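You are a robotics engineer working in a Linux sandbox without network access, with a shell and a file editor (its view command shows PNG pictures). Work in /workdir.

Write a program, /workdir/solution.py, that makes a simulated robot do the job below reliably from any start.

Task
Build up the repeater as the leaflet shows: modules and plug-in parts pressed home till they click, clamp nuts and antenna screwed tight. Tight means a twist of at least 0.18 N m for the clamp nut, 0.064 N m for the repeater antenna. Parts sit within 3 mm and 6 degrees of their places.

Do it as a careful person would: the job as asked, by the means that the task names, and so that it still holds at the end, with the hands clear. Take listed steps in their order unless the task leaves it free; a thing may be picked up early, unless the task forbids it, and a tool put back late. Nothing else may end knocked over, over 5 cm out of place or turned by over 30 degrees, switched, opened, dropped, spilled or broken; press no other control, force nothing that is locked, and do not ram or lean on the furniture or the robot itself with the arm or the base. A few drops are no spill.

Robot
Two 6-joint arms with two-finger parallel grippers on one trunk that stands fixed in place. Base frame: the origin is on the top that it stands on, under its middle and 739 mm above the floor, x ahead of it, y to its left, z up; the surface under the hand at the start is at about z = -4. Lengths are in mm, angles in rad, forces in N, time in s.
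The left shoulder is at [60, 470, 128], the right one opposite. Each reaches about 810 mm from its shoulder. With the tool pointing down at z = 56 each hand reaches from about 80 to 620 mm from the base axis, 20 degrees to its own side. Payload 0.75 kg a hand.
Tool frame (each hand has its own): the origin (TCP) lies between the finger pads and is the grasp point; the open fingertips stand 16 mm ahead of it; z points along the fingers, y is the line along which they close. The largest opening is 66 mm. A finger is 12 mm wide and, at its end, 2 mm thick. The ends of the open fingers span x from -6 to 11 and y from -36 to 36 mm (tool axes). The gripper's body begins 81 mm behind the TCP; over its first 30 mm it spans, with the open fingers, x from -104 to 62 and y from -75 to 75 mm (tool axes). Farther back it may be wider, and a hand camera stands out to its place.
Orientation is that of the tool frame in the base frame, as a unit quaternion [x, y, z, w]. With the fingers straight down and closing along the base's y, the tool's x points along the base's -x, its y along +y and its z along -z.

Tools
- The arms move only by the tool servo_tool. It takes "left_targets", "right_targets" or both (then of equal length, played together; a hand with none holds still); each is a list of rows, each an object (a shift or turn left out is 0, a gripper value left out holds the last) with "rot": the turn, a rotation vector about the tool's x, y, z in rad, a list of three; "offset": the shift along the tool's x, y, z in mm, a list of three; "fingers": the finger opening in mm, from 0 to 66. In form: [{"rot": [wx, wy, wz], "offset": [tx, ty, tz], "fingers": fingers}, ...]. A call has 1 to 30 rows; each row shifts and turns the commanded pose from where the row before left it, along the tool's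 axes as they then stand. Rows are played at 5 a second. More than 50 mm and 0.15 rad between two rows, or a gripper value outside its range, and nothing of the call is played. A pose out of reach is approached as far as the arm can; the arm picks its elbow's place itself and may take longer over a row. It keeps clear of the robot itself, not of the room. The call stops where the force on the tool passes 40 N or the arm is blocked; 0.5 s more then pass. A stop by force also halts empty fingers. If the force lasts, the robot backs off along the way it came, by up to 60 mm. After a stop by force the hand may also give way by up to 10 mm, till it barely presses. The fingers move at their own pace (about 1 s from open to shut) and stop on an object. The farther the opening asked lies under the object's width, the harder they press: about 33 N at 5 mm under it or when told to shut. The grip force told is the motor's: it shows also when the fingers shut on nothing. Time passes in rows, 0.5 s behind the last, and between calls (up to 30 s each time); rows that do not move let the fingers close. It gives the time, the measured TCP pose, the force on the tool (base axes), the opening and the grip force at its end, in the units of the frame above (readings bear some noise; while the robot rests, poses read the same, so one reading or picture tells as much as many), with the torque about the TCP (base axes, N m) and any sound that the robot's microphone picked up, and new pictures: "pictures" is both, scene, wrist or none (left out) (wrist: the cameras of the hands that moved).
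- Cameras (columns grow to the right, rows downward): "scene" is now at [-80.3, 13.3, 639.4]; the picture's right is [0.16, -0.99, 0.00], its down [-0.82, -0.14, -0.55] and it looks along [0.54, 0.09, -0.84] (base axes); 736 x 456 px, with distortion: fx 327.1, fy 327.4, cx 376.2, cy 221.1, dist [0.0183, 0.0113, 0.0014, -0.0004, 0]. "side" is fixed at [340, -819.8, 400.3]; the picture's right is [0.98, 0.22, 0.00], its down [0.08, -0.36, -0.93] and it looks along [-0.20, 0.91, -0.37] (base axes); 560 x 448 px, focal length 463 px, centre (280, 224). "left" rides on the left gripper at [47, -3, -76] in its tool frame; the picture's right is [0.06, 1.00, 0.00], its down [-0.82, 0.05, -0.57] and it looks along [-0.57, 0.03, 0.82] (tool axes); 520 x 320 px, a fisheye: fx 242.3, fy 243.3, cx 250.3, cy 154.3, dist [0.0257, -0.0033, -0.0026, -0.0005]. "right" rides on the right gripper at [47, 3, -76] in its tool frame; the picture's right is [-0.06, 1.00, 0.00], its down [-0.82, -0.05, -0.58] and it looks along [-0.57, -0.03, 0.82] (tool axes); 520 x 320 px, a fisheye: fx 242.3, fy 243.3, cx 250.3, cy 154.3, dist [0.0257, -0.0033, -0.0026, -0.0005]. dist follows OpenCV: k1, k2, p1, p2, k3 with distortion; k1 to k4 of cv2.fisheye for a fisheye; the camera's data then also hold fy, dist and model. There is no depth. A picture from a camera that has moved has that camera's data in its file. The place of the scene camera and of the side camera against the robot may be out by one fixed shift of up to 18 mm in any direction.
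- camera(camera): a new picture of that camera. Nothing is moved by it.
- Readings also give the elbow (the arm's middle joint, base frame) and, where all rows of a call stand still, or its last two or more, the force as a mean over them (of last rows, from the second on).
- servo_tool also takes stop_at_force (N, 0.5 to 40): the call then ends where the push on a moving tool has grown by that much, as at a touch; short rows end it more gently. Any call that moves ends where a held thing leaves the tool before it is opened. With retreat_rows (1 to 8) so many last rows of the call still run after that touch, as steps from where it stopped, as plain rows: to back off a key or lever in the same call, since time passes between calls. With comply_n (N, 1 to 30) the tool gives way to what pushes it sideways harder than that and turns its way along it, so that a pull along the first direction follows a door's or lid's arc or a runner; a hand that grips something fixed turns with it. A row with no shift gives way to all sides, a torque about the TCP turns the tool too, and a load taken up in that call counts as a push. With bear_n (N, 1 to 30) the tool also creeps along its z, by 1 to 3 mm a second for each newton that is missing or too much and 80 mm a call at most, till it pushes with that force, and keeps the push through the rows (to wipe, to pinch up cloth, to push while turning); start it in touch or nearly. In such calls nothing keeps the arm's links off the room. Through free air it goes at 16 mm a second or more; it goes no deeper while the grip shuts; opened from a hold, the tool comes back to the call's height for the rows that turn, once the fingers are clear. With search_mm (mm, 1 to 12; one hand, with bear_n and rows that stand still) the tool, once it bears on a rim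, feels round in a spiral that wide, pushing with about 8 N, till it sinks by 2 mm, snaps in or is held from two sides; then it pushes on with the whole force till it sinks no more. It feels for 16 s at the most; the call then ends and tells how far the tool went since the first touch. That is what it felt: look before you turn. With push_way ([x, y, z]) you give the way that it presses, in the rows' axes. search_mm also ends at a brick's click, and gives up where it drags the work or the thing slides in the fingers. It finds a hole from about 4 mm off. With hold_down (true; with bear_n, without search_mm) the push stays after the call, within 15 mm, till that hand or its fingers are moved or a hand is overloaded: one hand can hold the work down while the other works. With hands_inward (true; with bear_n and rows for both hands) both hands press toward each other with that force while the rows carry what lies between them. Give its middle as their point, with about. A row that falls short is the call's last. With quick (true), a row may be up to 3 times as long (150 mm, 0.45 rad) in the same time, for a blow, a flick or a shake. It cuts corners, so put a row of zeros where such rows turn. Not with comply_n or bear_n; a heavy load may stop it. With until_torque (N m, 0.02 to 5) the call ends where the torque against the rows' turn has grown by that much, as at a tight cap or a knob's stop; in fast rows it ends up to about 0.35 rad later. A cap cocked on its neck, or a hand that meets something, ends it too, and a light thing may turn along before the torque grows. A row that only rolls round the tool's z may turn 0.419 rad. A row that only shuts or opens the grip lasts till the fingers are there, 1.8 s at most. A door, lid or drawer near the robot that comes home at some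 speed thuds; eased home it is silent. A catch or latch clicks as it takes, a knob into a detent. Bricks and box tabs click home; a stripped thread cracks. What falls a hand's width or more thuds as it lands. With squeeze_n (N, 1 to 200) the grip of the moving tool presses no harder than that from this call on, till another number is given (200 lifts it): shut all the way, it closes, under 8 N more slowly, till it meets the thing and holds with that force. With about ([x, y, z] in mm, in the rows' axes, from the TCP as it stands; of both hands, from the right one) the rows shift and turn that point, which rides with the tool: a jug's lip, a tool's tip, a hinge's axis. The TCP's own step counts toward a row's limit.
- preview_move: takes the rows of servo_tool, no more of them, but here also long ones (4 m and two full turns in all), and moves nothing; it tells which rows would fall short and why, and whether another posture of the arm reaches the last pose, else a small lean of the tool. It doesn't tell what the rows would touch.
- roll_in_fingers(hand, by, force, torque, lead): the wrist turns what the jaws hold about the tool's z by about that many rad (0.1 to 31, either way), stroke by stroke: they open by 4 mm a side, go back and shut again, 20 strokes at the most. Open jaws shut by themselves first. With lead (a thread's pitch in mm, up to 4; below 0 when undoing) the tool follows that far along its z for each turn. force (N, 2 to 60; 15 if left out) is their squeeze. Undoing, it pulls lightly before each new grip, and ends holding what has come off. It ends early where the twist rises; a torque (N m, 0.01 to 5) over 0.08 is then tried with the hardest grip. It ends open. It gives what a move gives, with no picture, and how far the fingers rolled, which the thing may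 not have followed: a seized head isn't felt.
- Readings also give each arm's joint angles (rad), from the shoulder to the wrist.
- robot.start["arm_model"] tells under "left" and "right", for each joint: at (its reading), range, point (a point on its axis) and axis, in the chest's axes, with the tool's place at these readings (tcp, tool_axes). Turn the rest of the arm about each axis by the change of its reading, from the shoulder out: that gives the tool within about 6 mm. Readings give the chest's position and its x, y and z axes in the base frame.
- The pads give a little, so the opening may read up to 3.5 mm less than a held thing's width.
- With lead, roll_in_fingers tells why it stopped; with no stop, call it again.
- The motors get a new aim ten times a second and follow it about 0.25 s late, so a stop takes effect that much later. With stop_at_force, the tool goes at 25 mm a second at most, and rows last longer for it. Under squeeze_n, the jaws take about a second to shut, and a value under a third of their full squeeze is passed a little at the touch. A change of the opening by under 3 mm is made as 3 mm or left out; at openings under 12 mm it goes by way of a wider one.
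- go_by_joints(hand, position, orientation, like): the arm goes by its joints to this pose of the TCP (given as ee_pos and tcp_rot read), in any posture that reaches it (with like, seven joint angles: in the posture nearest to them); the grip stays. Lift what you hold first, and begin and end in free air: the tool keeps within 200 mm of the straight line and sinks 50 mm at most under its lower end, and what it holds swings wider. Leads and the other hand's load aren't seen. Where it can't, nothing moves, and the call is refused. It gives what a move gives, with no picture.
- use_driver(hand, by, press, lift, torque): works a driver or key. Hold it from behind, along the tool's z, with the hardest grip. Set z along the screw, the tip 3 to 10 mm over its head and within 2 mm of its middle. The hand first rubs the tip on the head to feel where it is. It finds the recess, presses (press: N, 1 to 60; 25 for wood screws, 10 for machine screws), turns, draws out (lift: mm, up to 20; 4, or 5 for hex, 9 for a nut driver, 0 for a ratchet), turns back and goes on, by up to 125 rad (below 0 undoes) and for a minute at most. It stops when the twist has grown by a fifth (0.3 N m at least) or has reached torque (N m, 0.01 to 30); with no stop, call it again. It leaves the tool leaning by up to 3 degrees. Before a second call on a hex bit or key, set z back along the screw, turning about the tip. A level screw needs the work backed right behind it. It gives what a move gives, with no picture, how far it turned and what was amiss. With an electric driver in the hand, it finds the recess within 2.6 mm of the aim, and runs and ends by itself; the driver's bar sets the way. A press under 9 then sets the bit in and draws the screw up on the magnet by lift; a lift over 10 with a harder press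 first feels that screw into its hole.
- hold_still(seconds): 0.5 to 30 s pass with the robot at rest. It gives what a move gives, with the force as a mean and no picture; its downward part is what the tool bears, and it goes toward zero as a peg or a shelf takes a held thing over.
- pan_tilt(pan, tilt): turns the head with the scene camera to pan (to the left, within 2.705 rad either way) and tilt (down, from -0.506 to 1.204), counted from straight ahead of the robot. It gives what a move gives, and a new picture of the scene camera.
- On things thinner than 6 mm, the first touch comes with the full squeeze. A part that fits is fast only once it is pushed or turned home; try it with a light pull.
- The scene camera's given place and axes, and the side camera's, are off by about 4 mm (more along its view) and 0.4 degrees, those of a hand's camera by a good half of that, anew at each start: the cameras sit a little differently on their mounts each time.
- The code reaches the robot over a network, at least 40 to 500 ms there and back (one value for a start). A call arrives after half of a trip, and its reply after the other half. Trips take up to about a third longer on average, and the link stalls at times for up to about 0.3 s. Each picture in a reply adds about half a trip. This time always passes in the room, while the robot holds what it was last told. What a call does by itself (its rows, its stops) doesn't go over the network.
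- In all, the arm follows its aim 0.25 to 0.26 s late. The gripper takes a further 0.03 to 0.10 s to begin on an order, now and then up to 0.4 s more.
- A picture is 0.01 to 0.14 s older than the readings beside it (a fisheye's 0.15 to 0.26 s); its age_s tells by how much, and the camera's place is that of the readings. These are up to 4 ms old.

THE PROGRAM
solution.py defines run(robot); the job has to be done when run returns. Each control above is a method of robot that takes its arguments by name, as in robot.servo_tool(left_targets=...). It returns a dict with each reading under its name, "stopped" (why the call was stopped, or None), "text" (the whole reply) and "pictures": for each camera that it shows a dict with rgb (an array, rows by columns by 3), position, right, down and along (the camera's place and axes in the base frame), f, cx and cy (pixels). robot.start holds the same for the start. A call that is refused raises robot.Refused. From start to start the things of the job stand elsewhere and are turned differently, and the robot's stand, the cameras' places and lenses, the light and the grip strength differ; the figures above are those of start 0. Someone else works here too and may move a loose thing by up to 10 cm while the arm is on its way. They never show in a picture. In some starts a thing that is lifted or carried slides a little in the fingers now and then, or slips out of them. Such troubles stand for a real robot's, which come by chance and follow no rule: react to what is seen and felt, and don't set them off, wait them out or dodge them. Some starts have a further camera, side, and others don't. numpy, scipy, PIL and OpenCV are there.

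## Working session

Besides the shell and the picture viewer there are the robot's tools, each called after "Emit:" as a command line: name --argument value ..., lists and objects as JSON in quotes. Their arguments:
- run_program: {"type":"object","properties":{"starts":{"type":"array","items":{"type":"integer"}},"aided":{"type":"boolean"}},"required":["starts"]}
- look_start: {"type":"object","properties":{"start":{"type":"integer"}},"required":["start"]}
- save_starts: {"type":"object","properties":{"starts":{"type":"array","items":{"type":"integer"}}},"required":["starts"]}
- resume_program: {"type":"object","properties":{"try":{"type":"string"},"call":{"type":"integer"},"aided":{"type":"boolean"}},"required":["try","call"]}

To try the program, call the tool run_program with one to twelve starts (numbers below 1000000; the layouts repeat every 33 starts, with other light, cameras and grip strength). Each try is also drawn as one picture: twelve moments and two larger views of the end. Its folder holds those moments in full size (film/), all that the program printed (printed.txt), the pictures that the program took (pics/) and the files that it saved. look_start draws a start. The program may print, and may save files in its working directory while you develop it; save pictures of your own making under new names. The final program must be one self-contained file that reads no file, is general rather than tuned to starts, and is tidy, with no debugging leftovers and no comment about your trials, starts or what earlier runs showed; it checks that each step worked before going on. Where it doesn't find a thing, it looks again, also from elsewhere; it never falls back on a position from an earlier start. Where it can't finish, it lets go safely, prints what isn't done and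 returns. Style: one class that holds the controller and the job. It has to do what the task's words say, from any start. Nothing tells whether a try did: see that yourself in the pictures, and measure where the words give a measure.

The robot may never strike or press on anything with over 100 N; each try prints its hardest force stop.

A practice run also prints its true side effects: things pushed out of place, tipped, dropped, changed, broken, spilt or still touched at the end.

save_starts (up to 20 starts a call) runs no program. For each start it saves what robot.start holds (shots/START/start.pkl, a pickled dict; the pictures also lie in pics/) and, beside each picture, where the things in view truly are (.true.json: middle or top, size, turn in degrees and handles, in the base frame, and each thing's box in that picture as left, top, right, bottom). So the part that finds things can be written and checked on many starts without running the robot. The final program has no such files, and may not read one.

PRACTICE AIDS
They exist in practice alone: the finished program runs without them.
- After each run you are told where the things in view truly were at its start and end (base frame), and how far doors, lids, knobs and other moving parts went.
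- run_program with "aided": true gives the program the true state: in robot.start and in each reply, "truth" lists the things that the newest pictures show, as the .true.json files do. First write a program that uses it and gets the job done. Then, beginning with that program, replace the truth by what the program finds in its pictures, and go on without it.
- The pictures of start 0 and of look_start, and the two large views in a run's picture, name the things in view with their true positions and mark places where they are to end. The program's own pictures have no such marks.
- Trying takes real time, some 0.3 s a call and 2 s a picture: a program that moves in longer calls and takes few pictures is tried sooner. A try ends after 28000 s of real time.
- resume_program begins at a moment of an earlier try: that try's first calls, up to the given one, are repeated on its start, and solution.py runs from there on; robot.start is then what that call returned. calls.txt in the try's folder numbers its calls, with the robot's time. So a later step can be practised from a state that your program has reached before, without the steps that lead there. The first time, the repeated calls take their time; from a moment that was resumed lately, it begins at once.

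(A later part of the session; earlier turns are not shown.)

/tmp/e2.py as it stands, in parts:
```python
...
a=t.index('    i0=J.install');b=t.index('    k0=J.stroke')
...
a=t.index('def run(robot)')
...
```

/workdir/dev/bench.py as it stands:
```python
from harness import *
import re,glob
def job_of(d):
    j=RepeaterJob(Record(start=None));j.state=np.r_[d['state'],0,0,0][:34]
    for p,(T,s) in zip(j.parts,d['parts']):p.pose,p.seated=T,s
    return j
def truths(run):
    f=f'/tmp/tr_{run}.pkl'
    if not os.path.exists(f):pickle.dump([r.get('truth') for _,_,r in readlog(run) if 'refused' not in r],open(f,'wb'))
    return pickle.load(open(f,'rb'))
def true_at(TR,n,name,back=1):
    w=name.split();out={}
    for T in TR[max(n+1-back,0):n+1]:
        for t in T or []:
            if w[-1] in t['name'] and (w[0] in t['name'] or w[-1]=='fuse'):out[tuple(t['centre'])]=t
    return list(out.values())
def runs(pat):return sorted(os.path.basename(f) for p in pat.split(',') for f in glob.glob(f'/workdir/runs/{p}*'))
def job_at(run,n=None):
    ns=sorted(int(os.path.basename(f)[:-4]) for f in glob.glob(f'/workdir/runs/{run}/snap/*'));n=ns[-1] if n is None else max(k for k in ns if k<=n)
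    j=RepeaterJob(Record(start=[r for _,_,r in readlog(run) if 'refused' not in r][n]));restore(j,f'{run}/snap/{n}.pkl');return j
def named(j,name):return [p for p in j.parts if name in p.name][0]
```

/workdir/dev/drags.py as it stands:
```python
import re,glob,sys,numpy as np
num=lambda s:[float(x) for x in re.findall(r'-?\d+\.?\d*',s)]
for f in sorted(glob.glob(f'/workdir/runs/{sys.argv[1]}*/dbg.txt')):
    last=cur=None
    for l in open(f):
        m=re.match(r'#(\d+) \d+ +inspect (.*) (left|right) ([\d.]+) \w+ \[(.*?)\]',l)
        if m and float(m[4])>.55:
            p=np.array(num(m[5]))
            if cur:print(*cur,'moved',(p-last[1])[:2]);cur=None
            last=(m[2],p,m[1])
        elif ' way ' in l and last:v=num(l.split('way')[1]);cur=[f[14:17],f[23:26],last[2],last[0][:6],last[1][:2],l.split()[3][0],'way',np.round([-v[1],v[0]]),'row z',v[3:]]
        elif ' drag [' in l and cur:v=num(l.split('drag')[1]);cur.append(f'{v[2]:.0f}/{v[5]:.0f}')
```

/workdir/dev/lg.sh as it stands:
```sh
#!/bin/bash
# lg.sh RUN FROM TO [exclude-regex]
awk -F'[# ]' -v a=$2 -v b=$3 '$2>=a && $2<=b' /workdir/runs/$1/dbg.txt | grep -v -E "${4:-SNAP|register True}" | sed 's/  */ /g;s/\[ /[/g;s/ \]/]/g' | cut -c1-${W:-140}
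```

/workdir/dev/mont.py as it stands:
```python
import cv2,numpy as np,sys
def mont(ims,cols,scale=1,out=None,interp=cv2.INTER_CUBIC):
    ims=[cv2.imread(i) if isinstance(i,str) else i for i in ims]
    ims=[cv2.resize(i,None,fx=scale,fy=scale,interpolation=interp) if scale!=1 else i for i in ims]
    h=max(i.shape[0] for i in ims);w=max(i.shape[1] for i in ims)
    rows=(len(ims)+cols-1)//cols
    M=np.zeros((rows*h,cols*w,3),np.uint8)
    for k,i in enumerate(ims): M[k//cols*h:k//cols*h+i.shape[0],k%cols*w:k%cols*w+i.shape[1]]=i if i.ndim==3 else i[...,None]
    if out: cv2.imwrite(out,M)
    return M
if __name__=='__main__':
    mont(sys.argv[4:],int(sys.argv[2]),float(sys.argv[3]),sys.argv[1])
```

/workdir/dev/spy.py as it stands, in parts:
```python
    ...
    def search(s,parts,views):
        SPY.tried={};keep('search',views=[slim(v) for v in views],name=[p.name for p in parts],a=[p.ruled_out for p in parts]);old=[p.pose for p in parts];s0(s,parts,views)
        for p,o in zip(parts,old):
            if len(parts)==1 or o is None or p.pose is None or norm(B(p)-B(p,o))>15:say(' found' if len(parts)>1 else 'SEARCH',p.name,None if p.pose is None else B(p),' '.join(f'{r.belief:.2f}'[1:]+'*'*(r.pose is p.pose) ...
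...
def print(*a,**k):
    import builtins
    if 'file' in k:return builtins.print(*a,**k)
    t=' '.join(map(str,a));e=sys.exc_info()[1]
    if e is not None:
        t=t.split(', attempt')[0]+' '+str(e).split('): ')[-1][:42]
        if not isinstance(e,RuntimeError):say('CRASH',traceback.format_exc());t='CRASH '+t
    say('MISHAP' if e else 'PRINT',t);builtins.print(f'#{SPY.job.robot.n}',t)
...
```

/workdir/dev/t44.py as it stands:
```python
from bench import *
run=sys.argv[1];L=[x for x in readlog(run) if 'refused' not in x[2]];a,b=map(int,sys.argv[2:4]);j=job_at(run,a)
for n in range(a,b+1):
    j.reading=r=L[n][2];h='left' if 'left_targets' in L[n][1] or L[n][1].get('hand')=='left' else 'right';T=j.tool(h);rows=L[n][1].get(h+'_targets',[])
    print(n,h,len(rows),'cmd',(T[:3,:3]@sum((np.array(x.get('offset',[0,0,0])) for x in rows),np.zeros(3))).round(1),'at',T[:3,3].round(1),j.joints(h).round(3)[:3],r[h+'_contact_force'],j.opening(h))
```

```bash
cd /workdir && sed -i "s/elif ' way ' in l and last/elif re.search(' way (left|right)',l) and last/" dev/drags.py && python dev/drags.py 02; python dev/drags.py 019
```

```text
020 136 552 teal c [220. 233.] r way [ 52. -73.] row z [-0.7, 0.0, -0.7] -1/4 2/9 2/4 -3/-6 moved [ 47. -77.]
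020 136 578 purple [ 98. 110.] l way [-120.  -11.] row z [-0.4, 0.0, -0.9] 2/4 1/11 -8/-2 3/-6 moved [-3.  1.]
020 136 596 purple [ 95. 111.] l way [-90.  -8.] row z [0.4, 0.0, -0.9] -0/4 1/7 -5/2 -0/-5 moved [0. 1.]
020 136 610 purple [ 95. 112.] l way [-90.  -8.] row z [0.4, 0.0, -0.9] 1/3 1/7 -6/1 0/-6 moved [-2. -1.]
020 136 624 purple [ 93. 111.] l way [-90.  -8.] row z [0.4, 0.0, -0.9] 1/4 1/11 -5/2 0/-7 moved [0. 0.]
020 136 638 purple [ 93. 111.] l way [-90.  -8.] row z [0.4, 0.0, -0.9] 0/3 1/9 1/4 -0/-6 moved [-88.  -1.]
020 137 443 rear f [161.  72.] r way [-16.  25.] row z [-0.0, 0.0, -1.0] 0/2 -1/10 -1/5 -2/-6 moved [-16.  25.]
020 140 434 rear f [119. 102.] l way [-87.  24.] row z [0.1, 0.0, -1.0] -0/3 1/7 1/6 -2/-6 moved [-77.  28.]
020 142 400 orange [ 53. 108.] l way [-120.    1.] row z [0.2, 0.0, -1.0] -1/4 1/12 1/5 0/-6 moved [-120.   -1.]
020 142 576 rear f [247. 223.] r way [ 68. -58.] row z [0.3, 0.0, -1.0] -0/4 -0/7 -9/-2 -4/-6 moved [ 11. -15.]
020 157 598 purple [177. -16.] r way [ -34. -115.] row z [-0.0, 0.0, -1.0] 5/9 7/16 -7/-2 0/-6 moved [ -5. -24.]
022 201 460 rear f [108. 118.] r way [60.  4.] row z [0.2, 0.0, -1.0] -2/0 0/7 0/5 0/-6 moved [57. -2.]
022 202 536 purple [ 91. 100.] l way [-58.  15.] row z [-0.4, 0.0, -0.9] -1/4 -6/5 -8/1 0/-6 moved [ 9. 12.]
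022 202 548 purple [100. 112.] l way [-120.  -11.] row z [-0.4, 0.0, -0.9] 3/4 0/4 0/2 3/-7 moved [-115.   -3.]
022 207 323 right  [121. 145.] r way [ 22. -20.] row z [0.1, 0.0, -1.0] -2/0 -0/7 -0/4 -0/-5 moved [ 20. -19.]
022 208 391 orange [ 52. 108.] l way [-120.    1.] row z [0.2, 0.0, -1.0] 0/3 0/10 0/5 -3/-6 moved [-117.   -2.]
022 208 491 rear f [246. 223.] r way [ 68. -59.] row z [0.4, 0.0, -0.9] 1/4 0/8 -9/-3 -1/-6 moved [  5. -16.]
022 208 502 rear f [251. 207.] r way [ 84. -32.] row z [0.1, 0.0, -1.0] 1/4 0/11 0/5 -2/-6 moved [ 73. -32.]
022 209 397 white  [ 58. 115.] l way [-90.  -7.] row z [-0.4, 0.0, -0.9] -1/2 -1/6 -1/4 0/-5 moved [-87.  -2.]
022 223 861 purple [174.  -8.] r way [-25. -86.] row z [-0.0, 0.0, -1.0] 0/4 -2/4 -8/-3 -0/-5 moved [ -1. -28.]
022 223 872 purple [172. -36.] r way [-2. 30.] row z [-0.0, 0.0, -1.0] -0/4 -1/5 -0/5 -1/-5 moved [-5. 25.]
022 223 879 purple [166. -11.] r way [-2. 30.] row z [-0.0, 0.0, -1.0] 0/3 -1/5 -1/5 0/-4 moved [-6. 25.]
022 223 886 purple [160.  14.] r way [-2. 30.] row z [-0.0, 0.0, -1.0] -0/4 -1/9 -1/8 2/-4 moved [-6. 23.]
022 223 893 purple [154.  37.] r way [ 8. 29.] row z [-0.0, 0.0, -1.0] moved [0. 0.]
022 223 896 purple [154.  37.] r way [ 8. 29.] row z [-0.0, 0.0, -1.0] 1/3 -0/6 -1/4 1/-5 moved [ 4. 26.]
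022 223 904 purple [157.  63.] r way [18. 24.] row z [-0.0, 0.0, -1.0] 1/3 -0/12 -1/4 1/-3 moved [10. 19.]
022 223 911 purple [166.  82.] r way [ 8. 29.] row z [-0.0, 0.0, -1.0] 1/2 -0/4 -0/4 1/-6 moved [ 2. 24.]
022 223 918 purple [168. 106.] r way [  2. -30.] row z [-0.0, 0.0, -1.0] 1/3 -0/5 -0/4 0/-6 moved [ 10. -23.]
022 223 928 purple [176.  84.] r way [100.  67.] row z [-0.0, 0.0, -1.0] 5/14 8/18 6/11 -0/-5 moved [0. 2.]
022 223 975 purple [174.  86.] r way [-25. -17.] row z [-0.0, 0.0, -1.0] 0/2 -0/6 -1/4 1/-5 moved [-18. -13.]
022 223 982 purple [156.  72.] r way [18. 24.] row z [-0.0, 0.0, -1.0] 1/3 -1/12 -1/4 -0/-5 moved [11. 22.]
022 223 989 purple [167.  94.] r way [-25. -17.] row z [-0.0, 0.0, -1.0] -0/4 -2/6 -2/3 0/-5 moved [-16. -13.]
022 223 998 purple [150.  80.] r way [25. 17.] row z [-0.0, 0.0, -1.0] 1/4 0/8 0/5 0/-5 moved [19. 14.]
022 223 1006 purple [168.  94.] r way [-25. -17.] row z [-0.0, 0.0, -1.0] 0/4 -0/6 -0/4 1/-5 moved [-19. -16.]
022 223 1014 purple [150.  79.] r way [25. 17.] row z [-0.0, 0.0, -1.0] -0/3 -0/6 0/4 2/-3 moved [17. 13.]
022 223 1021 purple [167.  93.] r way [-25. -17.] row z [0.2, 0.0, -1.0] -0/3 -0/7 -0/5 1/-5 moved [-19. -13.]
022 223 1035 brown  [104. 138.] r way [ 54. -26.] row z [-0.2, 0.0, -1.0] -0/4 0/6 0/4 1/-4 moved [ 53. -23.]
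022 223 2662 plan k [-97.  63.] l way [-27.  13.] row z [0.3, 0.0, -1.0] 13/21 16/18 16/17 2/-5 moved [  9. -58.]
022 223 2758 plan k [-98.  64.] l way [-30.   3.] row z [0.3, 0.0, -1.0] 2/4 5/9 1/5 -1/-6 moved [-6. -3.]
028 231 562 purple [480. -98.] r way [-112.  -43.] row z [0.2, 0.0, -1.0] 0/4 1/8 -1/0 1/-6 moved [-4. -2.]
028 235 593 purple [ 97. 110.] l way [-120.  -11.] row z [-0.4, 0.0, -0.9] -1/4 1/10 -8/0 -1/-6 moved [-2. -1.]
028 235 611 purple [ 95. 109.] l way [-90.  -8.] row z [-0.3, 0.0, -1.0] -3/6 0/7 -10/-1 2/-5 moved [2. 5.]
028 235 624 purple [ 97. 114.] l way [-120.  -11.] row z [-0.4, 0.0, -0.9] -1/3 1/8 -9/-2 -1/-6 moved [-3. -1.]
028 235 636 purple [ 94. 113.] l way [-90.  -8.] row z [-0.4, 0.0, -0.9] -2/9 0/12 -9/-0 -1/-6 moved [-2. -2.]
028 235 647 purple [ 92. 111.] l way [-90.  -8.] row z [-0.4, 0.0, -0.9] -1/4 0/9 -10/-1 -1/-6 moved [-4.  1.]
028 235 658 purple [ 88. 112.] l way [-120.  -11.] row z [-0.4, 0.0, -0.9] -2/4 0/10 -10/-1 -2/-6 moved [-21.   7.]
028 235 671 purple [ 67. 119.] l way [-27. -13.] row z [-0.3, 0.0, -1.0] 2/4 0/5 -10/-0 2/-6 moved [-9. -3.]
028 235 679 purple [ 58. 116.] l way [-60.  -6.] row z [-0.3, 0.0, -1.0] 1/3 1/8 1/4 0/-6 moved [-57.  -5.]
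028 246 363 orange [ 464. -125.] r way [-9. 59.] row z [0.2, 0.0, -1.0] 1/5 1/7 0/9 -0/-6 moved [-10.  58.]
028 246 518 purple [164. -16.] r way [ -23. -118.] row z [-0.0, 0.0, -1.0] 1/4 -0/8 0/5 -1/-6 moved [ -21. -111.]
028 247 276 contro [-314. -124.] l way [55. 25.] row z [0.2, 0.0, -1.0] 0/4 -0/21 -0/22 -1/-5 moved [50. 19.]
019 165 20 clamp  [  -7. -126.] l way [28. 11.] row z [-0.0, 0.0, -1.0] -1/4 -0/10 -0/10 -1/-6 moved [12.  3.]
019 165 30 transm [-301.  -33.] l way [28. 11.] row z [-0.1, 0.0, -1.0] 0/4 -0/9 -0/11 0/-5 moved [18. 11.]
019 165 40 black  [338. 228.] r way [ 47. -38.] row z [-0.0, 0.0, -1.0] 0/4 -0/11 -0/6 0/-7 moved [ 44. -39.]
019 165 49 front  [ 52. 116.] l way [90.  2.] row z [0.1, 0.0, -1.0] 1/3 -0/6 -0/6 0/-5 moved [86.  3.]
019 167 21 clamp  [ -15. -147.] l way [ 28. -10.] row z [-0.0, 0.0, -1.0] 1/4 -1/8 -5/0 0/-5 moved [3. 0.]
019 167 33 transm [-238. -193.] l way [30.  0.] row z [-0.1, 0.0, -1.0] 0/5 -0/4 -0/16 0/-7 moved [6. 2.]
019 167 50 black  [449.  74.] r way [ 19. 118.] row z [-0.0, 0.0, -1.0] 1/4 1/9 2/11 -1/-6 moved [ 16. 115.]
019 167 58 front  [ 298. -178.] r way [-15.  26.] row z [-0.0, 0.0, -1.0] 1/3 0/11 0/8 1/-6 moved [-15.  25.]
019 177 22 clamp  [  38. -135.] r way [-27. -14.] row z [-0.0, 0.0, -1.0] 0/3 0/9 0/9 1/-6 moved [-7.  0.]
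019 177 33 transm [-331.  117.] l way [-30.  -4.] row z [-0.0, 0.0, -1.0] 0/4 -1/9 -0/5 1/-7 moved [-30.   9.]
019 177 45 black  [ 38. 102.] l way [-58.  14.] row z [-0.2, 0.0, -1.0] 0/2 0/10 0/6 1/-5 moved [-52.  16.]
019 177 57 front  [ 223. -141.] r way [-27. -14.] row z [-0.0, 0.0, -1.0] -0/4 0/16 0/11 -1/-6 moved [-26.  -7.]
```

```bash
cd /workdir && grep "passed its limit" runs/028_start24[57]/dbg.txt | grep servo | cut -c110-520; cd dev; python t44.py 028_start247 380 385; python t44.py 028_start245 290 323 | cut -c1-130; W=150 ./lg.sh 028_start245 333 360 | grep -E "miss|SLID|settle|check_seat"; python cr.py 6 260 60+ 028_start245:nut:280:360
```

```text
  | stopped in row 3 (right hand): the force on the tool passed its limit at 40 N (the readings are from after the stop); the commanded pose is now the measured one
 i | stopped in row 3 (left hand): the force on the tool passed its limit at 40 N (the readings are from after the stop); the commanded pose is now the measured one
380 left 22 cmd [ 41.  -68.5  53.5] at [339.1 164.6 143.4] [-0.7   0.39  1.36] [-6.9, 6.6, -2.5] 24.8
381 left 5 cmd [ -1.5   2.  -26.6] at [339.2 165.2 120.3] [-0.7   0.41  1.41] [1.2, 0.3, 3.4] 24.8
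382 left 4 cmd [-0.5 -0.7 -6.2] at [339.4 165.1 114.7] [-0.7   0.42  1.42] [0.3, -0.3, 3.6] 24.8
383 left 3 cmd [ 0.  0. -3.] at [339.1 163.6 112.1] [-0.7   0.42  1.43] [-0.5, 0.9, 0.1] 24.5
384 left 2 cmd [ 1.3 -1.6  9.5] at [339.1 163.7 112.2] [-0.7   0.42  1.43] [2.9, -1.8, -4.9] 24.5
385 left 6 cmd [ 0.4 -0.7 37.7] at [340.1 162.6 149.6] [-0.7   0.38  1.35] [1.6, -2.2, -5.7] 24.5
290 right 5 cmd [  3.   -3.7 -27. ] at [389.  -15.6 112.7] [1.12 0.76 0.88] [0.4, 1.6, 4.4] 25.0
291 right 4 cmd [-1.2  1.3 -7.4] at [389.  -15.7 106.5] [1.12 0.76 0.89] [1.2, 2.3, 3.9] 25.0
292 right 3 cmd [ 0. -0. -3.] at [389.4 -15.2 103. ] [1.12 0.76 0.9 ] [1.6, 4.2, 6.6] 25.0
293 right 5 cmd [-0.1 -0.  -3.5] at [389.6 -14.9 102.9] [1.12 0.76 0.9 ] [2.8, 6.5, 11.0] 25.0
294 right 2 cmd [ 1.9  1.  15.3] at [389.6 -14.8 102.9] [1.12 0.76 0.9 ] [1.2, 1.4, 1.7] 25.0
295 right 3 cmd [-0.3  1.7 18.6] at [389.2 -14.1 110.8] [1.12 0.76 0.88] [-0.2, 0.5, -5.4] 25.0
296 right 3 cmd [ -5.3  -0.9 -25.7] at [385.4 -13.  107.4] [1.13 0.76 0.88] [-1.0, -1.9, 2.7] 25.0
297 right 3 cmd [ 0.3 -0.2 -2.8] at [385.3 -12.6 104.7] [1.13 0.76 0.89] [1.3, 2.5, 3.8] 25.0
298 right 6 cmd [ 0.2 -0.2 -3.4] at [385.4 -12.5 103. ] [1.13 0.76 0.91] [3.9, 11.6, 12.4] 25.0
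299 right 2 cmd [ 0.6  1.7 13.4] at [385.4 -12.4 103.1] [1.13 0.76 0.9 ] [-2.2, -3.6, -0.7] 25.0
300 right 3 cmd [-0.4  1.7 18.7] at [385.2 -11.9 111.4] [1.13 0.76 0.88] [0.6, 1.1, -6.6] 25.0
301 right 3 cmd [  2.5  -5.7 -25.6] at [385.9 -13.9 104.1] [1.13 0.76 0.9 ] [2.4, 4.4, 3.4] 25.0
302 right 3 cmd [ 0.3 -0.2 -2.8] at [385.7 -13.9 101.4] [1.13 0.76 0.91] [2.0, 7.7, 4.6] 24.8
303 right 5 cmd [ 0.2 -0.2 -3.3] at [385.7 -13.9 101.3] [1.13 0.76 0.91] [-4.1, -5.9, 5.9] 24.8
304 right 2 cmd [-2.6  2.7 11.4] at [385.7 -13.8 101.3] [1.13 0.76 0.91] [0.8, 2.8, -0.9] 24.5
305 right 3 cmd [-0.2  1.7 18.6] at [386.1 -14.6 107. ] [1.12 0.76 0.89] [1.0, 0.7, -5.8] 24.5
306 right 2 cmd [  4.5  -1.4 -19.5] at [388.3 -12.5 106.5] [1.12 0.77 0.87] [-7.8, -13.4, -0.8] 24.5
307 right 3 cmd [-0.9 -2.9 -7.3] at [388.5 -12.7 103.9] [1.12 0.77 0.88] [0.8, 2.8, 3.7] 24.5
308 right 5 cmd [ 0.2 -0.2 -3.3] at [388.6 -12.7 103.9] [1.12 0.77 0.88] [0.8, 2.7, 5.9] 24.5
309 right 2 cmd [-0.9  3.7 14.2] at [388.2 -12.1 104.6] [1.12 0.77 0.88] [-4.0, -12.0, -4.4] 24.5
310 right 3 cmd [-1.7  2.7 19.3] at [388.2 -11.  114. ] [1.12 0.77 0.85] [4.0, 8.3, -3.5] 24.5
311 right 4 cmd [ 2.  -6.9 -9.2] at [386.8 -14.5 107.2] [1.12 0.76 0.89] [9.0, 19.2, 0.6] 24.5
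312 right 3 cmd [  0.3  -1.1 -18.3] at [387.8 -15.6 103.9] [1.12 0.76 0.9 ] [-2.1, -3.5, 2.6] 24.5
313 right 6 cmd [ 0.2 -0.3 -5.1] at [388.9 -14.5 103.7] [1.12 0.76 0.91] [2.1, 8.3, 9.3] 24.5
314 right 2 cmd [-0.6  3.3 13.3] at [389.  -14.4 103.8] [1.12 0.76 0.9 ] [5.1, 12.8, 3.3] 24.5
315 right 3 cmd [-0.   1.5 18.7] at [388.5 -14.3 111.1] [1.12 0.75 0.89] [0.8, -0.6, -6.2] 24.5
316 right 3 cmd [ -2.3  -2.7 -25.5] at [387.9 -14.5 107.7] [1.12 0.76 0.89] [-0.3, -2.7, 1.8] 24.5
317 right 3 cmd [ 0. -0. -3.] at [387.9 -13.7 104.9] [1.12 0.76 0.89] [1.5, 2.8, 3.3] 24.5
318 right 6 cmd [-0.1 -0.1 -3.6] at [388.  -13.7 103.7] [1.13 0.76 0.91] [5.0, 11.9, 11.3] 24.5
319 right 2 cmd [ 1.3  1.6 13.3] at [388.4 -13.3 103.8] [1.13 0.76 0.91] [2.1, 3.3, 2.2] 24.5
320 right 3 cmd [ 0.7  1.8 19.4] at [388.7 -12.4 109.5] [1.13 0.76 0.88] [2.0, 1.7, -6.0] 24.5
321 right 3 cmd [ -3.5  -2.1 -15.2] at [388.  -13.6 106.7] [1.13 0.76 0.9 ] [4.7, 9.7, 0.3] 24.5
322 right 3 cmd [  0.2  -0.8 -13.9] at [387.  -13.2 102.7] [1.13 0.77 0.9 ] [0.2, 0.8, -0.3] 24.5
323 right 2 cmd [ 1.   1.7 15.6] at [386.9 -13.3 106.3] [1.13 0.76 0.9 ] [7.4, 14.7, -1.0] 24.5
#338 846 SLID 0.64/53 [0.1 0.4 -0.4 0.2 -0. 0.]
#343 860 SLID 0.74/54 [0.2 1.3 1. 6. 0.1 0.]
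#343 860 miss [0.4 1.2 8.7 5.9 0.6 -0.] [9.2 13.2 8.7] out aim [0. 0.] lag [0.6 -0.9 3.4]
#348 866 miss [-0.3 -0.2 6.3 0.5 0.1 -0.1] [14.2 19.5 2.7] IN aim [0. -0.8] lag [0.4 -1. -0.7]
#352 873 check_seat 0.90/41 [-0.6 -0.7 7.1 -0.2 1.9 -0.1]
#355 885 settle [2.4 1.2 -4.] [-6. -8. -0.5]
22
```

View /workdir/v/a.png

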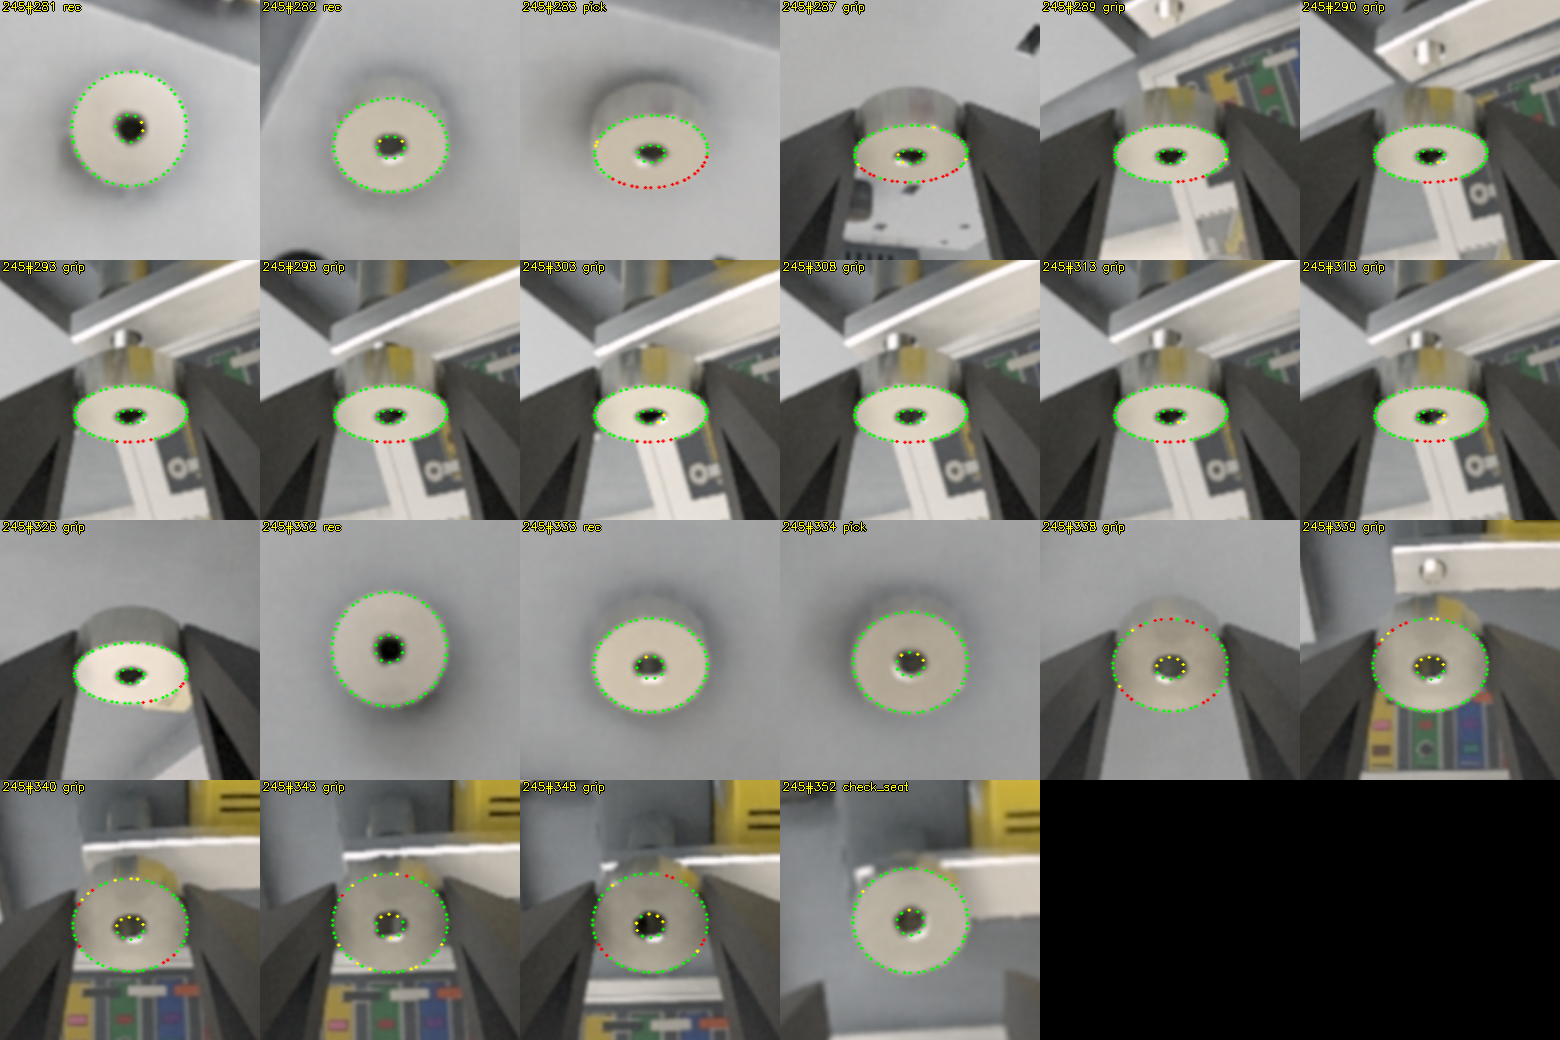

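```bash
cd /workdir && cat > /tmp/l.py <<'E'
import re,glob,sys
num=lambda s:[float(x) for x in re.findall(r'-?\d+\.?\d*',s)]
for kind in sys.argv[1:]:
  out=[]
  for f in sorted(glob.glob('/workdir/runs/02[0289]*/dbg.txt')+glob.glob('/workdir/runs/03*/dbg.txt')):
    on=False;cur=[]
    for l in open(f):
        if 'BEGIN' in l:on=kind in l
        elif on and ' miss ' in l:v=num(l.split('miss')[1]);cur.append(f'{(v[0]**2+v[1]**2)**.5:.1f}/{v[2]:.1f}'+'I'*(' IN ' in l))
        elif on and cur and 'check_seat' in l:v=num(l.split('check_seat')[1]);out.append(' '.join(cur)+(f'=ok{v[4]:.0f}' if v[0]>.45 and abs(v[2])+abs(v[3])<5 else '=BAD'));cur=[]
        elif on and cur and 'MISHAP' in l:out.append(' '.join(cur)+'=MIS');cur=[]
  print(kind,' | '.join(out))
E
python /tmp/l.py nut antenna bar
```

```text
nut 0.4/6.8=ok8 | 0.6/5.8=ok7 | 0.1/5.3=ok5 | 0.7/6.7=ok8 | 0.4/6.0=ok6 | 0.5/5.8=ok9 | 0.5/6.1=ok7 | 0.3/6.4=ok6 | 0.6/6.7=ok7 | 0.5/5.7=ok8 | 0.5/6.0=ok5 | 0.8/5.6=ok7 | 0.3/6.4=ok7 | 0.2/6.7=ok8 | 0.3/6.0I=ok6 | 0.3/5.9I=ok6 | 0.4/6.6I=ok7 | 0.6/7.3I=ok8 | 0.6/6.4I=ok7 | 1.0/5.6I=ok8 | 1.1/3.8I=ok5 | 0.3/6.9I=ok7 | 0.4/6.4I=ok5 | 0.3/6.5I=ok6 | 0.2/6.6I=ok7 | 1.2/5.8I=ok8 | 0.6/6.6I=ok7 | 0.5/5.8I=ok7 | 0.4/5.9I=ok8 | 0.4/6.3I=ok7 | 1.9/7.5 1.6/5.0 0.8/7.0I=ok10 | 0.3/6.1I=ok6 | 0.8/6.8I=ok7 | 0.2/6.1I=ok6 | 0.2/6.4I=ok7 | 0.5/5.8I=ok6 | 0.4/5.9I=ok8 | 0.2/6.4I=ok8 | 0.6/6.9I=ok7 | 0.6/7.2I=ok6 | 1.9/7.7 0.7/6.0I=ok10 | 0.3/6.2I=ok7 | 2.2/8.5 2.8/8.8 1.7/7.2 1.6/9.4 1.1/9.5 0.6/9.5=MIS | 1.3/8.7 0.4/6.3I=ok7 | 1.0/5.1I=ok5 | 0.5/5.9I=ok7 | 0.5/5.5I=ok8 | 0.4/5.9I=ok8 | 0.4/6.8I=ok8 | 0.4/6.4I=ok8 | 0.8/7.5I=ok8 | 0.4/6.6I=ok8
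antenna 4.9/-0.1 2.0/0.9 4.2/-0.2 5.0/-0.2 2.1/0.7 5.0/0.1 4.4/0.4 2.1/6.7 4.0/5.2 6.5/5.5 3.0/3.8 1.5/6.9=BAD | 0.2/3.2=ok1 | 0.8/4.3=ok5 | 0.9/5.0=ok5 | 0.7/3.1=ok3 | 1.6/6.7 0.4/3.1=ok3 | 0.6/4.4=ok5 | 7.7/5.4 6.7/8.7 0.7/4.7=ok4 | 3.4/3.4 3.8/9.5 1.6/8.6 7.1/4.3 4.8/7.3 1.8/2.4 9.2/9.3 8.3/6.6 1.5/6.4 9.9/7.9 3.8/5.0=MIS | 0.6/2.9I=ok1 | 0.6/4.5I=ok4 | 6.8/3.1 8.0/8.2 2.5/3.9 7.2/8.1 3.4/4.4 13.6/3.7 1.7/7.2 11.3/7.2 4.5/7.8 13.2/2.2 9.7/7.8 4.8/7.3 2.5/1.5 1.6/1.1=MIS | 0.6/2.1I=ok1 | 0.3/4.0I=ok4 | 0.7/4.1I=ok4 | 0.1/3.8I=ok3 | 0.5/4.0I=ok3 | 0.8/3.0I=ok3 | 1.6/2.3 0.6/6.4 1.6/6.6 1.6/1.9 1.4/5.3I=BAD | 0.4/4.2I=ok4 | 1.0/2.7I=ok3 | 0.2/4.6I=ok5 | 0.6/3.8I=ok4 | 0.4/3.9I=ok4 | 0.7/3.6I=ok4
bar 2.2/8.5=ok2 | 0.6/10.6=ok3 | 0.6/10.5=ok2 | 1.1/18.2 1.9/18.3 1.0/13.1=ok2 | 0.6/8.1=ok4 | 0.4/8.7=ok2 | 1.1/11.8 1.5/9.7=ok2 | 0.8/9.3I=ok2 | 2.1/5.4I=ok2 | 1.9/6.6I=ok2 | 1.3/16.5 4.3/17.4 1.2/11.7I=ok1 | 1.6/7.7 6.2/7.9 5.6/10.3 6.3/10.7 5.8/6.6 6.3/10.2 4.3/8.3I=ok2 | 1.5/11.4I=ok4 | 0.8/17.7 0.4/15.2I=ok2 | 1.7/7.1I=ok3 | 0.5/11.5I=ok2 | 1.6/11.6I=ok2 | 0.2/11.1I=ok2 | 1.1/12.2 0.4/11.3I=ok4 | 0.7/14.5 10.9/15.7 10.6/10.5 1.0/14.2 2.5/14.6 0.6/13.8I=MIS | 0.5/17.1 1.0/17.2 1.4/13.2I=ok1 | 0.4/11.0I=ok3 | 0.9/10.2I=ok3 | 1.0/9.3I=ok2 | 0.2/10.7I=ok3 | 0.9/9.2I=ok4
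```

```bash
cd /workdir && W=150 dev/lg.sh 028_start244 186 222 | cut -c1-130; cd dev; python - <<'E'
from mont import mont
import glob
mont([f for f in sorted(glob.glob('/workdir/runs/028_start244/ov/*')) if 188<=int(f.split('/')[-1][:4])<=206][:6],3,.5,'/workdir/v/a.png')
E
```

```text
#188 514 fingers 0 -> 15.4 off [1.1 -0.3 1.] moved [-0.3 0.1 -0.2] 28.4
#189 516 grip 0.89/32 [0.2 -0.4 -0.1 0. -0.6 0.1]
#190 521 SLID 0.87/32 [10.9 0.3 -2.7 0. 0.2 -0.3]
#191 523 grip 0.85/32 [-0.1 -0. 0.3 -0. 0.3 0.]
#194 528 grip 0.81/32 [-0.5 -0. -0.1 0. 1.2 -0.]
#194 528 miss [0.2 0.7 14.5 0.3 0.5 0.1] [7.2 -6.1 12.] out aim [0. 0.] lag [0.6 0.9 4.8]
#199 535 grip 0.81/32 [-10.9 -0.6 1.2 0. 0.7 0.3]
#199 535 miss [-10.9 -0.3 15.7 0.2 -0.9 0.4] [2.9 -2.5 8.3] out aim [-1. -0.2] lag [0.5 1. 4.1]
#204 542 SLID 0.90/32 [-1. -0. -0.8 -0. 2.9 0.1]
#204 542 miss [10.5 -1.6 10.5 0. 2.1 -0.2] [4. -4.1 3.9] out aim [1. -0.5] lag [0.1 -0.8 0.5]
#209 550 grip 0.85/32 [-0.2 -0.1 -0.2 0. 0.4 0.1]
#209 550 miss [-1. 0.1 14.2 -0. 0.2 0.2] [5.9 -5.1 9.2] out aim [-1. -0.2] lag [0.4 0.5 2.7]
#214 557 grip 0.87/32 [-0.3 -0. 0.1 0. 0.7 0.]
#214 557 miss [2.4 -0.6 14.6 0. 0.3 -0.3] [-3.1 2.6 3.2] out aim [1.5 -0.2] lag [1.4 -0.3 2.7]
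#219 563 grip 0.82/32 [-0.5 -0.2 -0.7 0. 0.9 0.1]
#219 563 miss [0.4 -0.4 13.8 -0. -0.1 0.2] [1.8 -1.3 5.2] IN aim [0.5 -0.8] lag [0.7 0.5 2.9]
#220 566 MISHAP clamp bar it does not go in
#222 568 CALL lay_down
```

View /workdir/v/a.png

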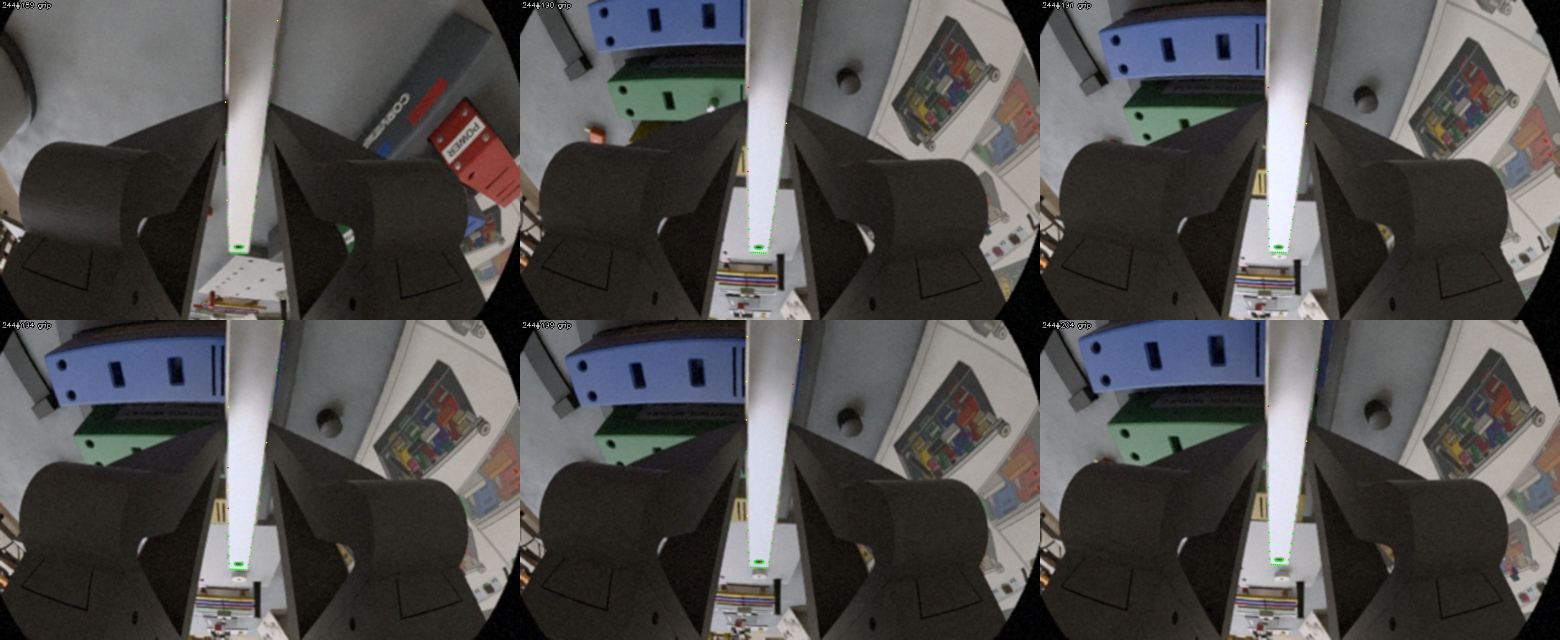

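```bash
cd /workdir && python dev/sum.py "key|fuse|knob" 028_start2{31,33,35,44,45,46,47,56} | sed -E 's/ i[0-9]+//g; s/ SLID[01]\/[01]//g; s/(plan|squelch) //' | cut -c1-260
```

```text
231#454 rear fuse: Plw26 0>0 set-2 Plw26 -38>52 (0.4,-0.0 h4.8 f8) H13:3 H15:2 H20:-0 <snap> H22:-1 82s 
231#486 front fuse: Prw28 -0>0 Plw26 -45>45 (-0.4,-0.3 h5.9 f12) H13:6 H18:6 H23:6 (-0.5,-0.4 h5.6 f4) p6:7 p11:7 p16:4 <snap> p18:-0 109s 
231#665 knob: Plw20 -0>0 (0.1,1.3 h0.1 f6) H13:-0 H18:-0 <snap> H23:-1 64s 
231#687 key: Prw9 -30>-30 (0.5,-0.5 h5.7 f9) H13:4 <snap> H18:-0 69s 
233#500 rear fuse: Prw26 0>0 Plw26 -38>52 (0.3,0.3 h5.2 f16) H13:5 H18:4 <snap> H23:-1 91s 
233#534 front fuse: Prw26 -0>0 Plw26 -45>45 (0.6,-0.3 h5.9 f13) H13:6 H18:6 H23:5 (0.2,-0.5 h5.1 f3) p6:6 p11:5 p16:4 <snap> p21:0 100s 
233#699 knob: Prw20 8>7 (-0.6,-0.2 h-0.2 f6) H13:-0 H18:-1 H23:-1 (-0.7,-0.5 h-0.7 f4) !lch knob it does not stand in its seat p6:2 p8:2 p13:2 <snap> p18:1 102s 
233#736 key: Prw18 -0>0 (0.3,0.9 h7.6 f14) (0.6,0.6 h7.3 f13) (-0.9,-0.9 h5.5 f17) H13:6 H18:6 H23:6 (-0.7,-1.1 h5.3 f6) p6:3 p8:0 p10:-5 !plan key it does not click Prw18 -27>-22 (-0.3,0.1 h5.6 f14) H13:6 H18:6 H23:3 <snap> H25:-0 169s 
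235#504 rear fuse: Plw26 -38>52 (0.9,-0.4 h6.5 f15) H13:6 H18:6 <snap> H23:-0 58s 
235#526 front fuse: Prw26 -0>0 Plw26 -45>45 (0.2,0.3 h4.8 f10) H13:4 H18:0 <snap> H20:-2 82s 
235#760 knob: Prw20 -23>-22 SLID3/0 (-2.6,4.0 h-2.4 f6) H13:-3 H18:-3 H23:-3 (-2.3,3.9 h-2.8 f8) p6:2 p11:2 p16:2 <snap> p21:0 78s 
235#790 key: Prw9 -30>-30 (0.2,0.0 h4.8 f7) H13:4 H18:4 H23:4 (-1.3,-0.0 h5.3 f2) p6:6 p11:6 p16:4 p18:4 p23:4 p28:3 !plan key it does not click Plw18 -38>-30 (0.6,0.3 h5.9 f10) H13:6 H18:5 <snap> H23:1 142s 
244#515 rear fuse: Prw26 15>15 Plw26 -38>52 SLID2/1 (0.7,-0.2 h5.9 f11) H13:6 <snap> H18:0 76s 
244#547 front fuse: Prw28 -15>-15 Plw26 -52>38 SLID4/3 (0.1,0.0 h5.2 f13) H13:5 H18:5 H23:1 <snap> H25:-1 88s 
244#689 knob: Plw20 -15>-15 (0.3,-0.3 h2.2 f8) H13:2 H18:2 H23:2 (-0.2,0.1 h2.3 f3) p6:2 p8:2 p13:2 <snap> p18:1 75s 
244#719 key: Prw18 -15>-15 (-0.3,-0.2 h5.9 f16) H13:6 H18:6 <snap> H23:1 66s 
245#517 rear fuse: Prw26 0>0 Plw26 -38>52 (0.6,0.0 h5.6 f14) H13:5 H18:3 <snap> H20:-0 82s 
245#549 front fuse: Prw26 18>15 Plw26 -45>45 set0 (0.5,-0.4 h6.0 f16) H13:6 H18:6 <snap> H23:2 96s 
245#702 knob: Prw20 -22>-22 (-0.3,0.1 h4.3 f8) H13:4 H18:4 H23:4 (-0.5,0.3 h3.9 f4) p6:2 p11:1 <snap> p16:1 74s 
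245#731 key: Prw9 -30>-30 (-2.5,0.0 h6.2 f11) H13:6 H18:5 <snap> H23:-1 69s 
246#421 rear fuse: Plw26 -45>45 (1.1,0.7 h4.9 f12) H13:4 H18:4 <snap> H23:-2 60s 
246#443 front fuse: Prw26 8>8 Plw26 -52>38 (0.5,-0.1 h4.4 f11) H13:3 H15:1 H17:1 H22:1 (0.7,0.0 h1.2 f8) p6:3 p8:3 p13:3 <snap> p18:-0 107s 
246#613 knob: Prw20 -7>-7 (-0.5,0.6 h1.1 f1) H13:0 <snap> H18:-1 53s 
246#632 key: Prw18 -15>-15 (-0.3,0.2 h5.4 f4) H13:5 H18:5 <snap> H23:-0 59s 
247#644 rear fuse: Plw26 -38>52 (0.5,-0.2 h6.4 f11) H13:6 H18:6 <snap> H23:0 52s 
247#664 front fuse: Prw28 -0>0 Plw26 -38>52 (-0.8,0.8 h3.4 f10) H13:3 H18:1 H20:1 (-0.2,1.0 h0.9 f4) p6:3 p8:3 p13:3 p18:3 <snap> p23:-1 107s 
247#817 knob: Prw20 15>15 (-0.3,0.0 h0.5 f8) H13:0 <snap> H18:-1 72s 
247#839 key: Prw18 0>0 (-0.2,-0.9 h3.7 f14) H13:4 H18:4 H23:2 <snap> SLID2/3 (-0.0,-1.7 h-0.4 f-4) 56s 
256#474 rear fuse: Plw26 -21>-38 set3 SLID3/15 Plw26 -38>52 SLID3/1 SLID3/0 (0.7,0.2 h4.7 f15) H13:4 H18:1 <snap> H20:-2 83s 
256#508 front fuse: Plw26 -45>45 (0.5,0.3 h4.4 f10) H13:4 H18:4 (0.1,0.3 h3.8 f7) p6:6 p11:6 p16:4 p18:4 <snap> p23:1 82s 
256#692 knob: Prw20 -22>-22 set-1 (-1.9,3.1 h-2.4 f9) H13:-2 H18:-2 H23:-3 (-2.0,2.8 h-2.3 f2) p6:3 p11:2 p16:2 <snap> p21:2 88s 
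256#725 key: Prw9 -30>-30 (-1.0,-0.5 h3.3 f13) <snap> H13:-1 54s 
```

```bash
cd /workdir && cat > /tmp/l2.py <<'E'
import re,glob,sys
num=lambda s:[float(x) for x in re.findall(r'-?\d+\.?\d*',s)]
for f in sorted(glob.glob('/workdir/runs/02[289]*/dbg.txt')+glob.glob('/workdir/runs/03*/dbg.txt')):
    on=False;cs=None;pr=[]
    for l in open(f):
        if 'BEGIN' in l:on=re.search('key|fuse',l);cs=None;pr=[]
        elif on and 'check_seat' in l:cs=l.split('check_seat')[1].strip();n=l.split()[0];pr=[]
        elif on and ' press ' in l:v=num(l.split('press')[1]);pr.append(f'{v[0]:.0f}:({v[1]:.0f},{v[2]:.0f},{v[3]:.0f})')
        elif on and pr and ('DONE' in l or 'MISHAP' in l):print(f[23:26],n,on[0],re.sub(' +',' ',cs or ''),' '.join(pr),'OK' if 'DONE' in l else 'FAIL');pr=[];cs=None
E
python /tmp/l2.py; cd dev; python cr.py 6 260 70+ 028_start233:key:760:780:check_seat,rec 028_start235:key:812:830:check_seat,rec
```

```text
199 #622 fuse 0.97/34 [ 0.1 -0.2 2.6 0.3 -0.9 0.5] 6:(-1,1,1) 8:(-0,-0,0) 13:(0,0,0) 18:(1,0,-1) OK
199 #665 fuse 0.97/33 [ -1.5 -0.2 5.5 -0.3 -14.7 -0.2] 6:(0,-1,6) 11:(0,-2,6) 16:(0,-3,4) 21:(-1,-7,0) OK
201 #537 fuse 0.96/31 [ 0.7 0.2 5.1 2.3 -1.1 -0. ] 6:(0,1,4) 11:(1,0,4) 16:(1,0,1) 18:(1,0,-0) OK
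207 #512 fuse 0.96/33 [-0.1 -0.3 2.5 5.2 -1.1 0.9] 6:(0,-1,1) 8:(1,-1,1) 13:(1,-1,1) 18:(1,-1,-1) OK
207 #555 fuse 0.96/30 [-0.1 -0.1 4.9 2.3 -0.3 -0.9] 6:(0,1,3) 8:(1,1,3) 13:(1,0,3) 18:(0,1,-1) OK
208 #541 fuse 0.97/34 [ -1.3 0. 5.8 1. -15.5 0.1] 6:(1,-1,8) 11:(-4,-4,6) 13:(-3,-5,5) 18:(-3,-5,2) 20:(-2,-6,1) OK
208 #586 fuse 0.96/31 [ 0.4 0.1 4.1 2.2 -0.3 -0.6] 6:(1,-1,4) 8:(1,-1,4) 13:(1,-1,4) 18:(1,-1,-0) OK
209 #515 fuse 0.94/31 [ 0.5 -0.1 2.6 2.3 -0.7 0.2] 6:(1,2,1) 8:(2,2,1) 13:(2,2,-0) OK
210 #492 fuse 0.97/34 [-0.1 0.3 1.3 2.2 -1. -0.9] 6:(-1,3,2) 8:(0,2,1) 10:(0,2,1) 15:(1,2,1) 20:(0,2,-1) OK
210 #522 fuse 0.96/32 [-0.2 -0.5 5.3 3.1 -1.4 1.3] 6:(0,1,4) 8:(0,1,4) 13:(-1,-0,4) 18:(-3,-2,3) 23:(-4,-2,2) FAIL
210 #522 fuse  6:(0,0,4) 8:(1,-0,3) 13:(1,-0,3) 18:(3,1,-0) OK
210 #744 key 0.47/24 [ 3.2 0.3 5.1 -2.2 1.1 -0.4] 6:(0,-0,1) 8:(1,0,-2) 10:(-1,0,-6) FAIL
223 #545 fuse 0.97/33 [ 0. -1.4 6.6 9.3 -6.5 0.3] 6:(-0,-2,6) 11:(0,-2,6) 16:(0,-2,4) 18:(2,-2,1) OK
223 #576 fuse 0.97/31 [ 0.4 -0.1 2.6 2.7 0.3 0.2] 6:(0,1,2) 8:(1,1,2) 13:(1,1,1) OK
231 #521 fuse 0.94/32 [ 1.6 -0.3 5.8 0.7 14. -0.5] 6:(0,1,7) 11:(0,1,7) 16:(0,3,4) 18:(1,7,-0) OK
233 #568 fuse 0.97/33 [ -1.4 -0.1 5.9 -0.3 -13.3 -0.3] 6:(-1,-1,6) 11:(-0,-1,5) 16:(-0,-2,4) 21:(-2,-6,0) OK
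233 #769 key 0.57/24 [ 2.6 -0.3 5.4 -0.5 4.6 -0.1] 6:(0,-1,3) 8:(0,-1,0) 10:(-1,-1,-5) FAIL
235 #813 key 0.91/28 [ 0.8 -0.7 2.3 -2.3 7.4 1.1] 6:(-0,-1,6) 11:(-1,-1,6) 16:(-2,-2,4) 18:(-2,-2,4) 23:(-2,-2,4) 28:(-2,-2,3) FAIL
246 #479 fuse 0.96/31 [ 0.5 -0.1 3.6 3.2 -0.5 0.2] 6:(-1,1,3) 8:(0,1,3) 13:(0,1,3) 18:(0,1,-0) OK
247 #699 fuse 0.96/33 [ 0.1 -0.5 4.7 3.5 -1.1 -0.9] 6:(-0,2,3) 8:(2,1,3) 13:(3,1,3) 18:(3,1,3) 23:(2,2,-1) OK
256 #531 fuse 0.94/33 [ -1.4 -0.3 5.9 1.9 -15.4 0.2] 6:(-2,-4,6) 11:(-2,-5,6) 16:(-2,-5,4) 18:(-2,-5,4) 23:(-2,-5,1) OK
5
```

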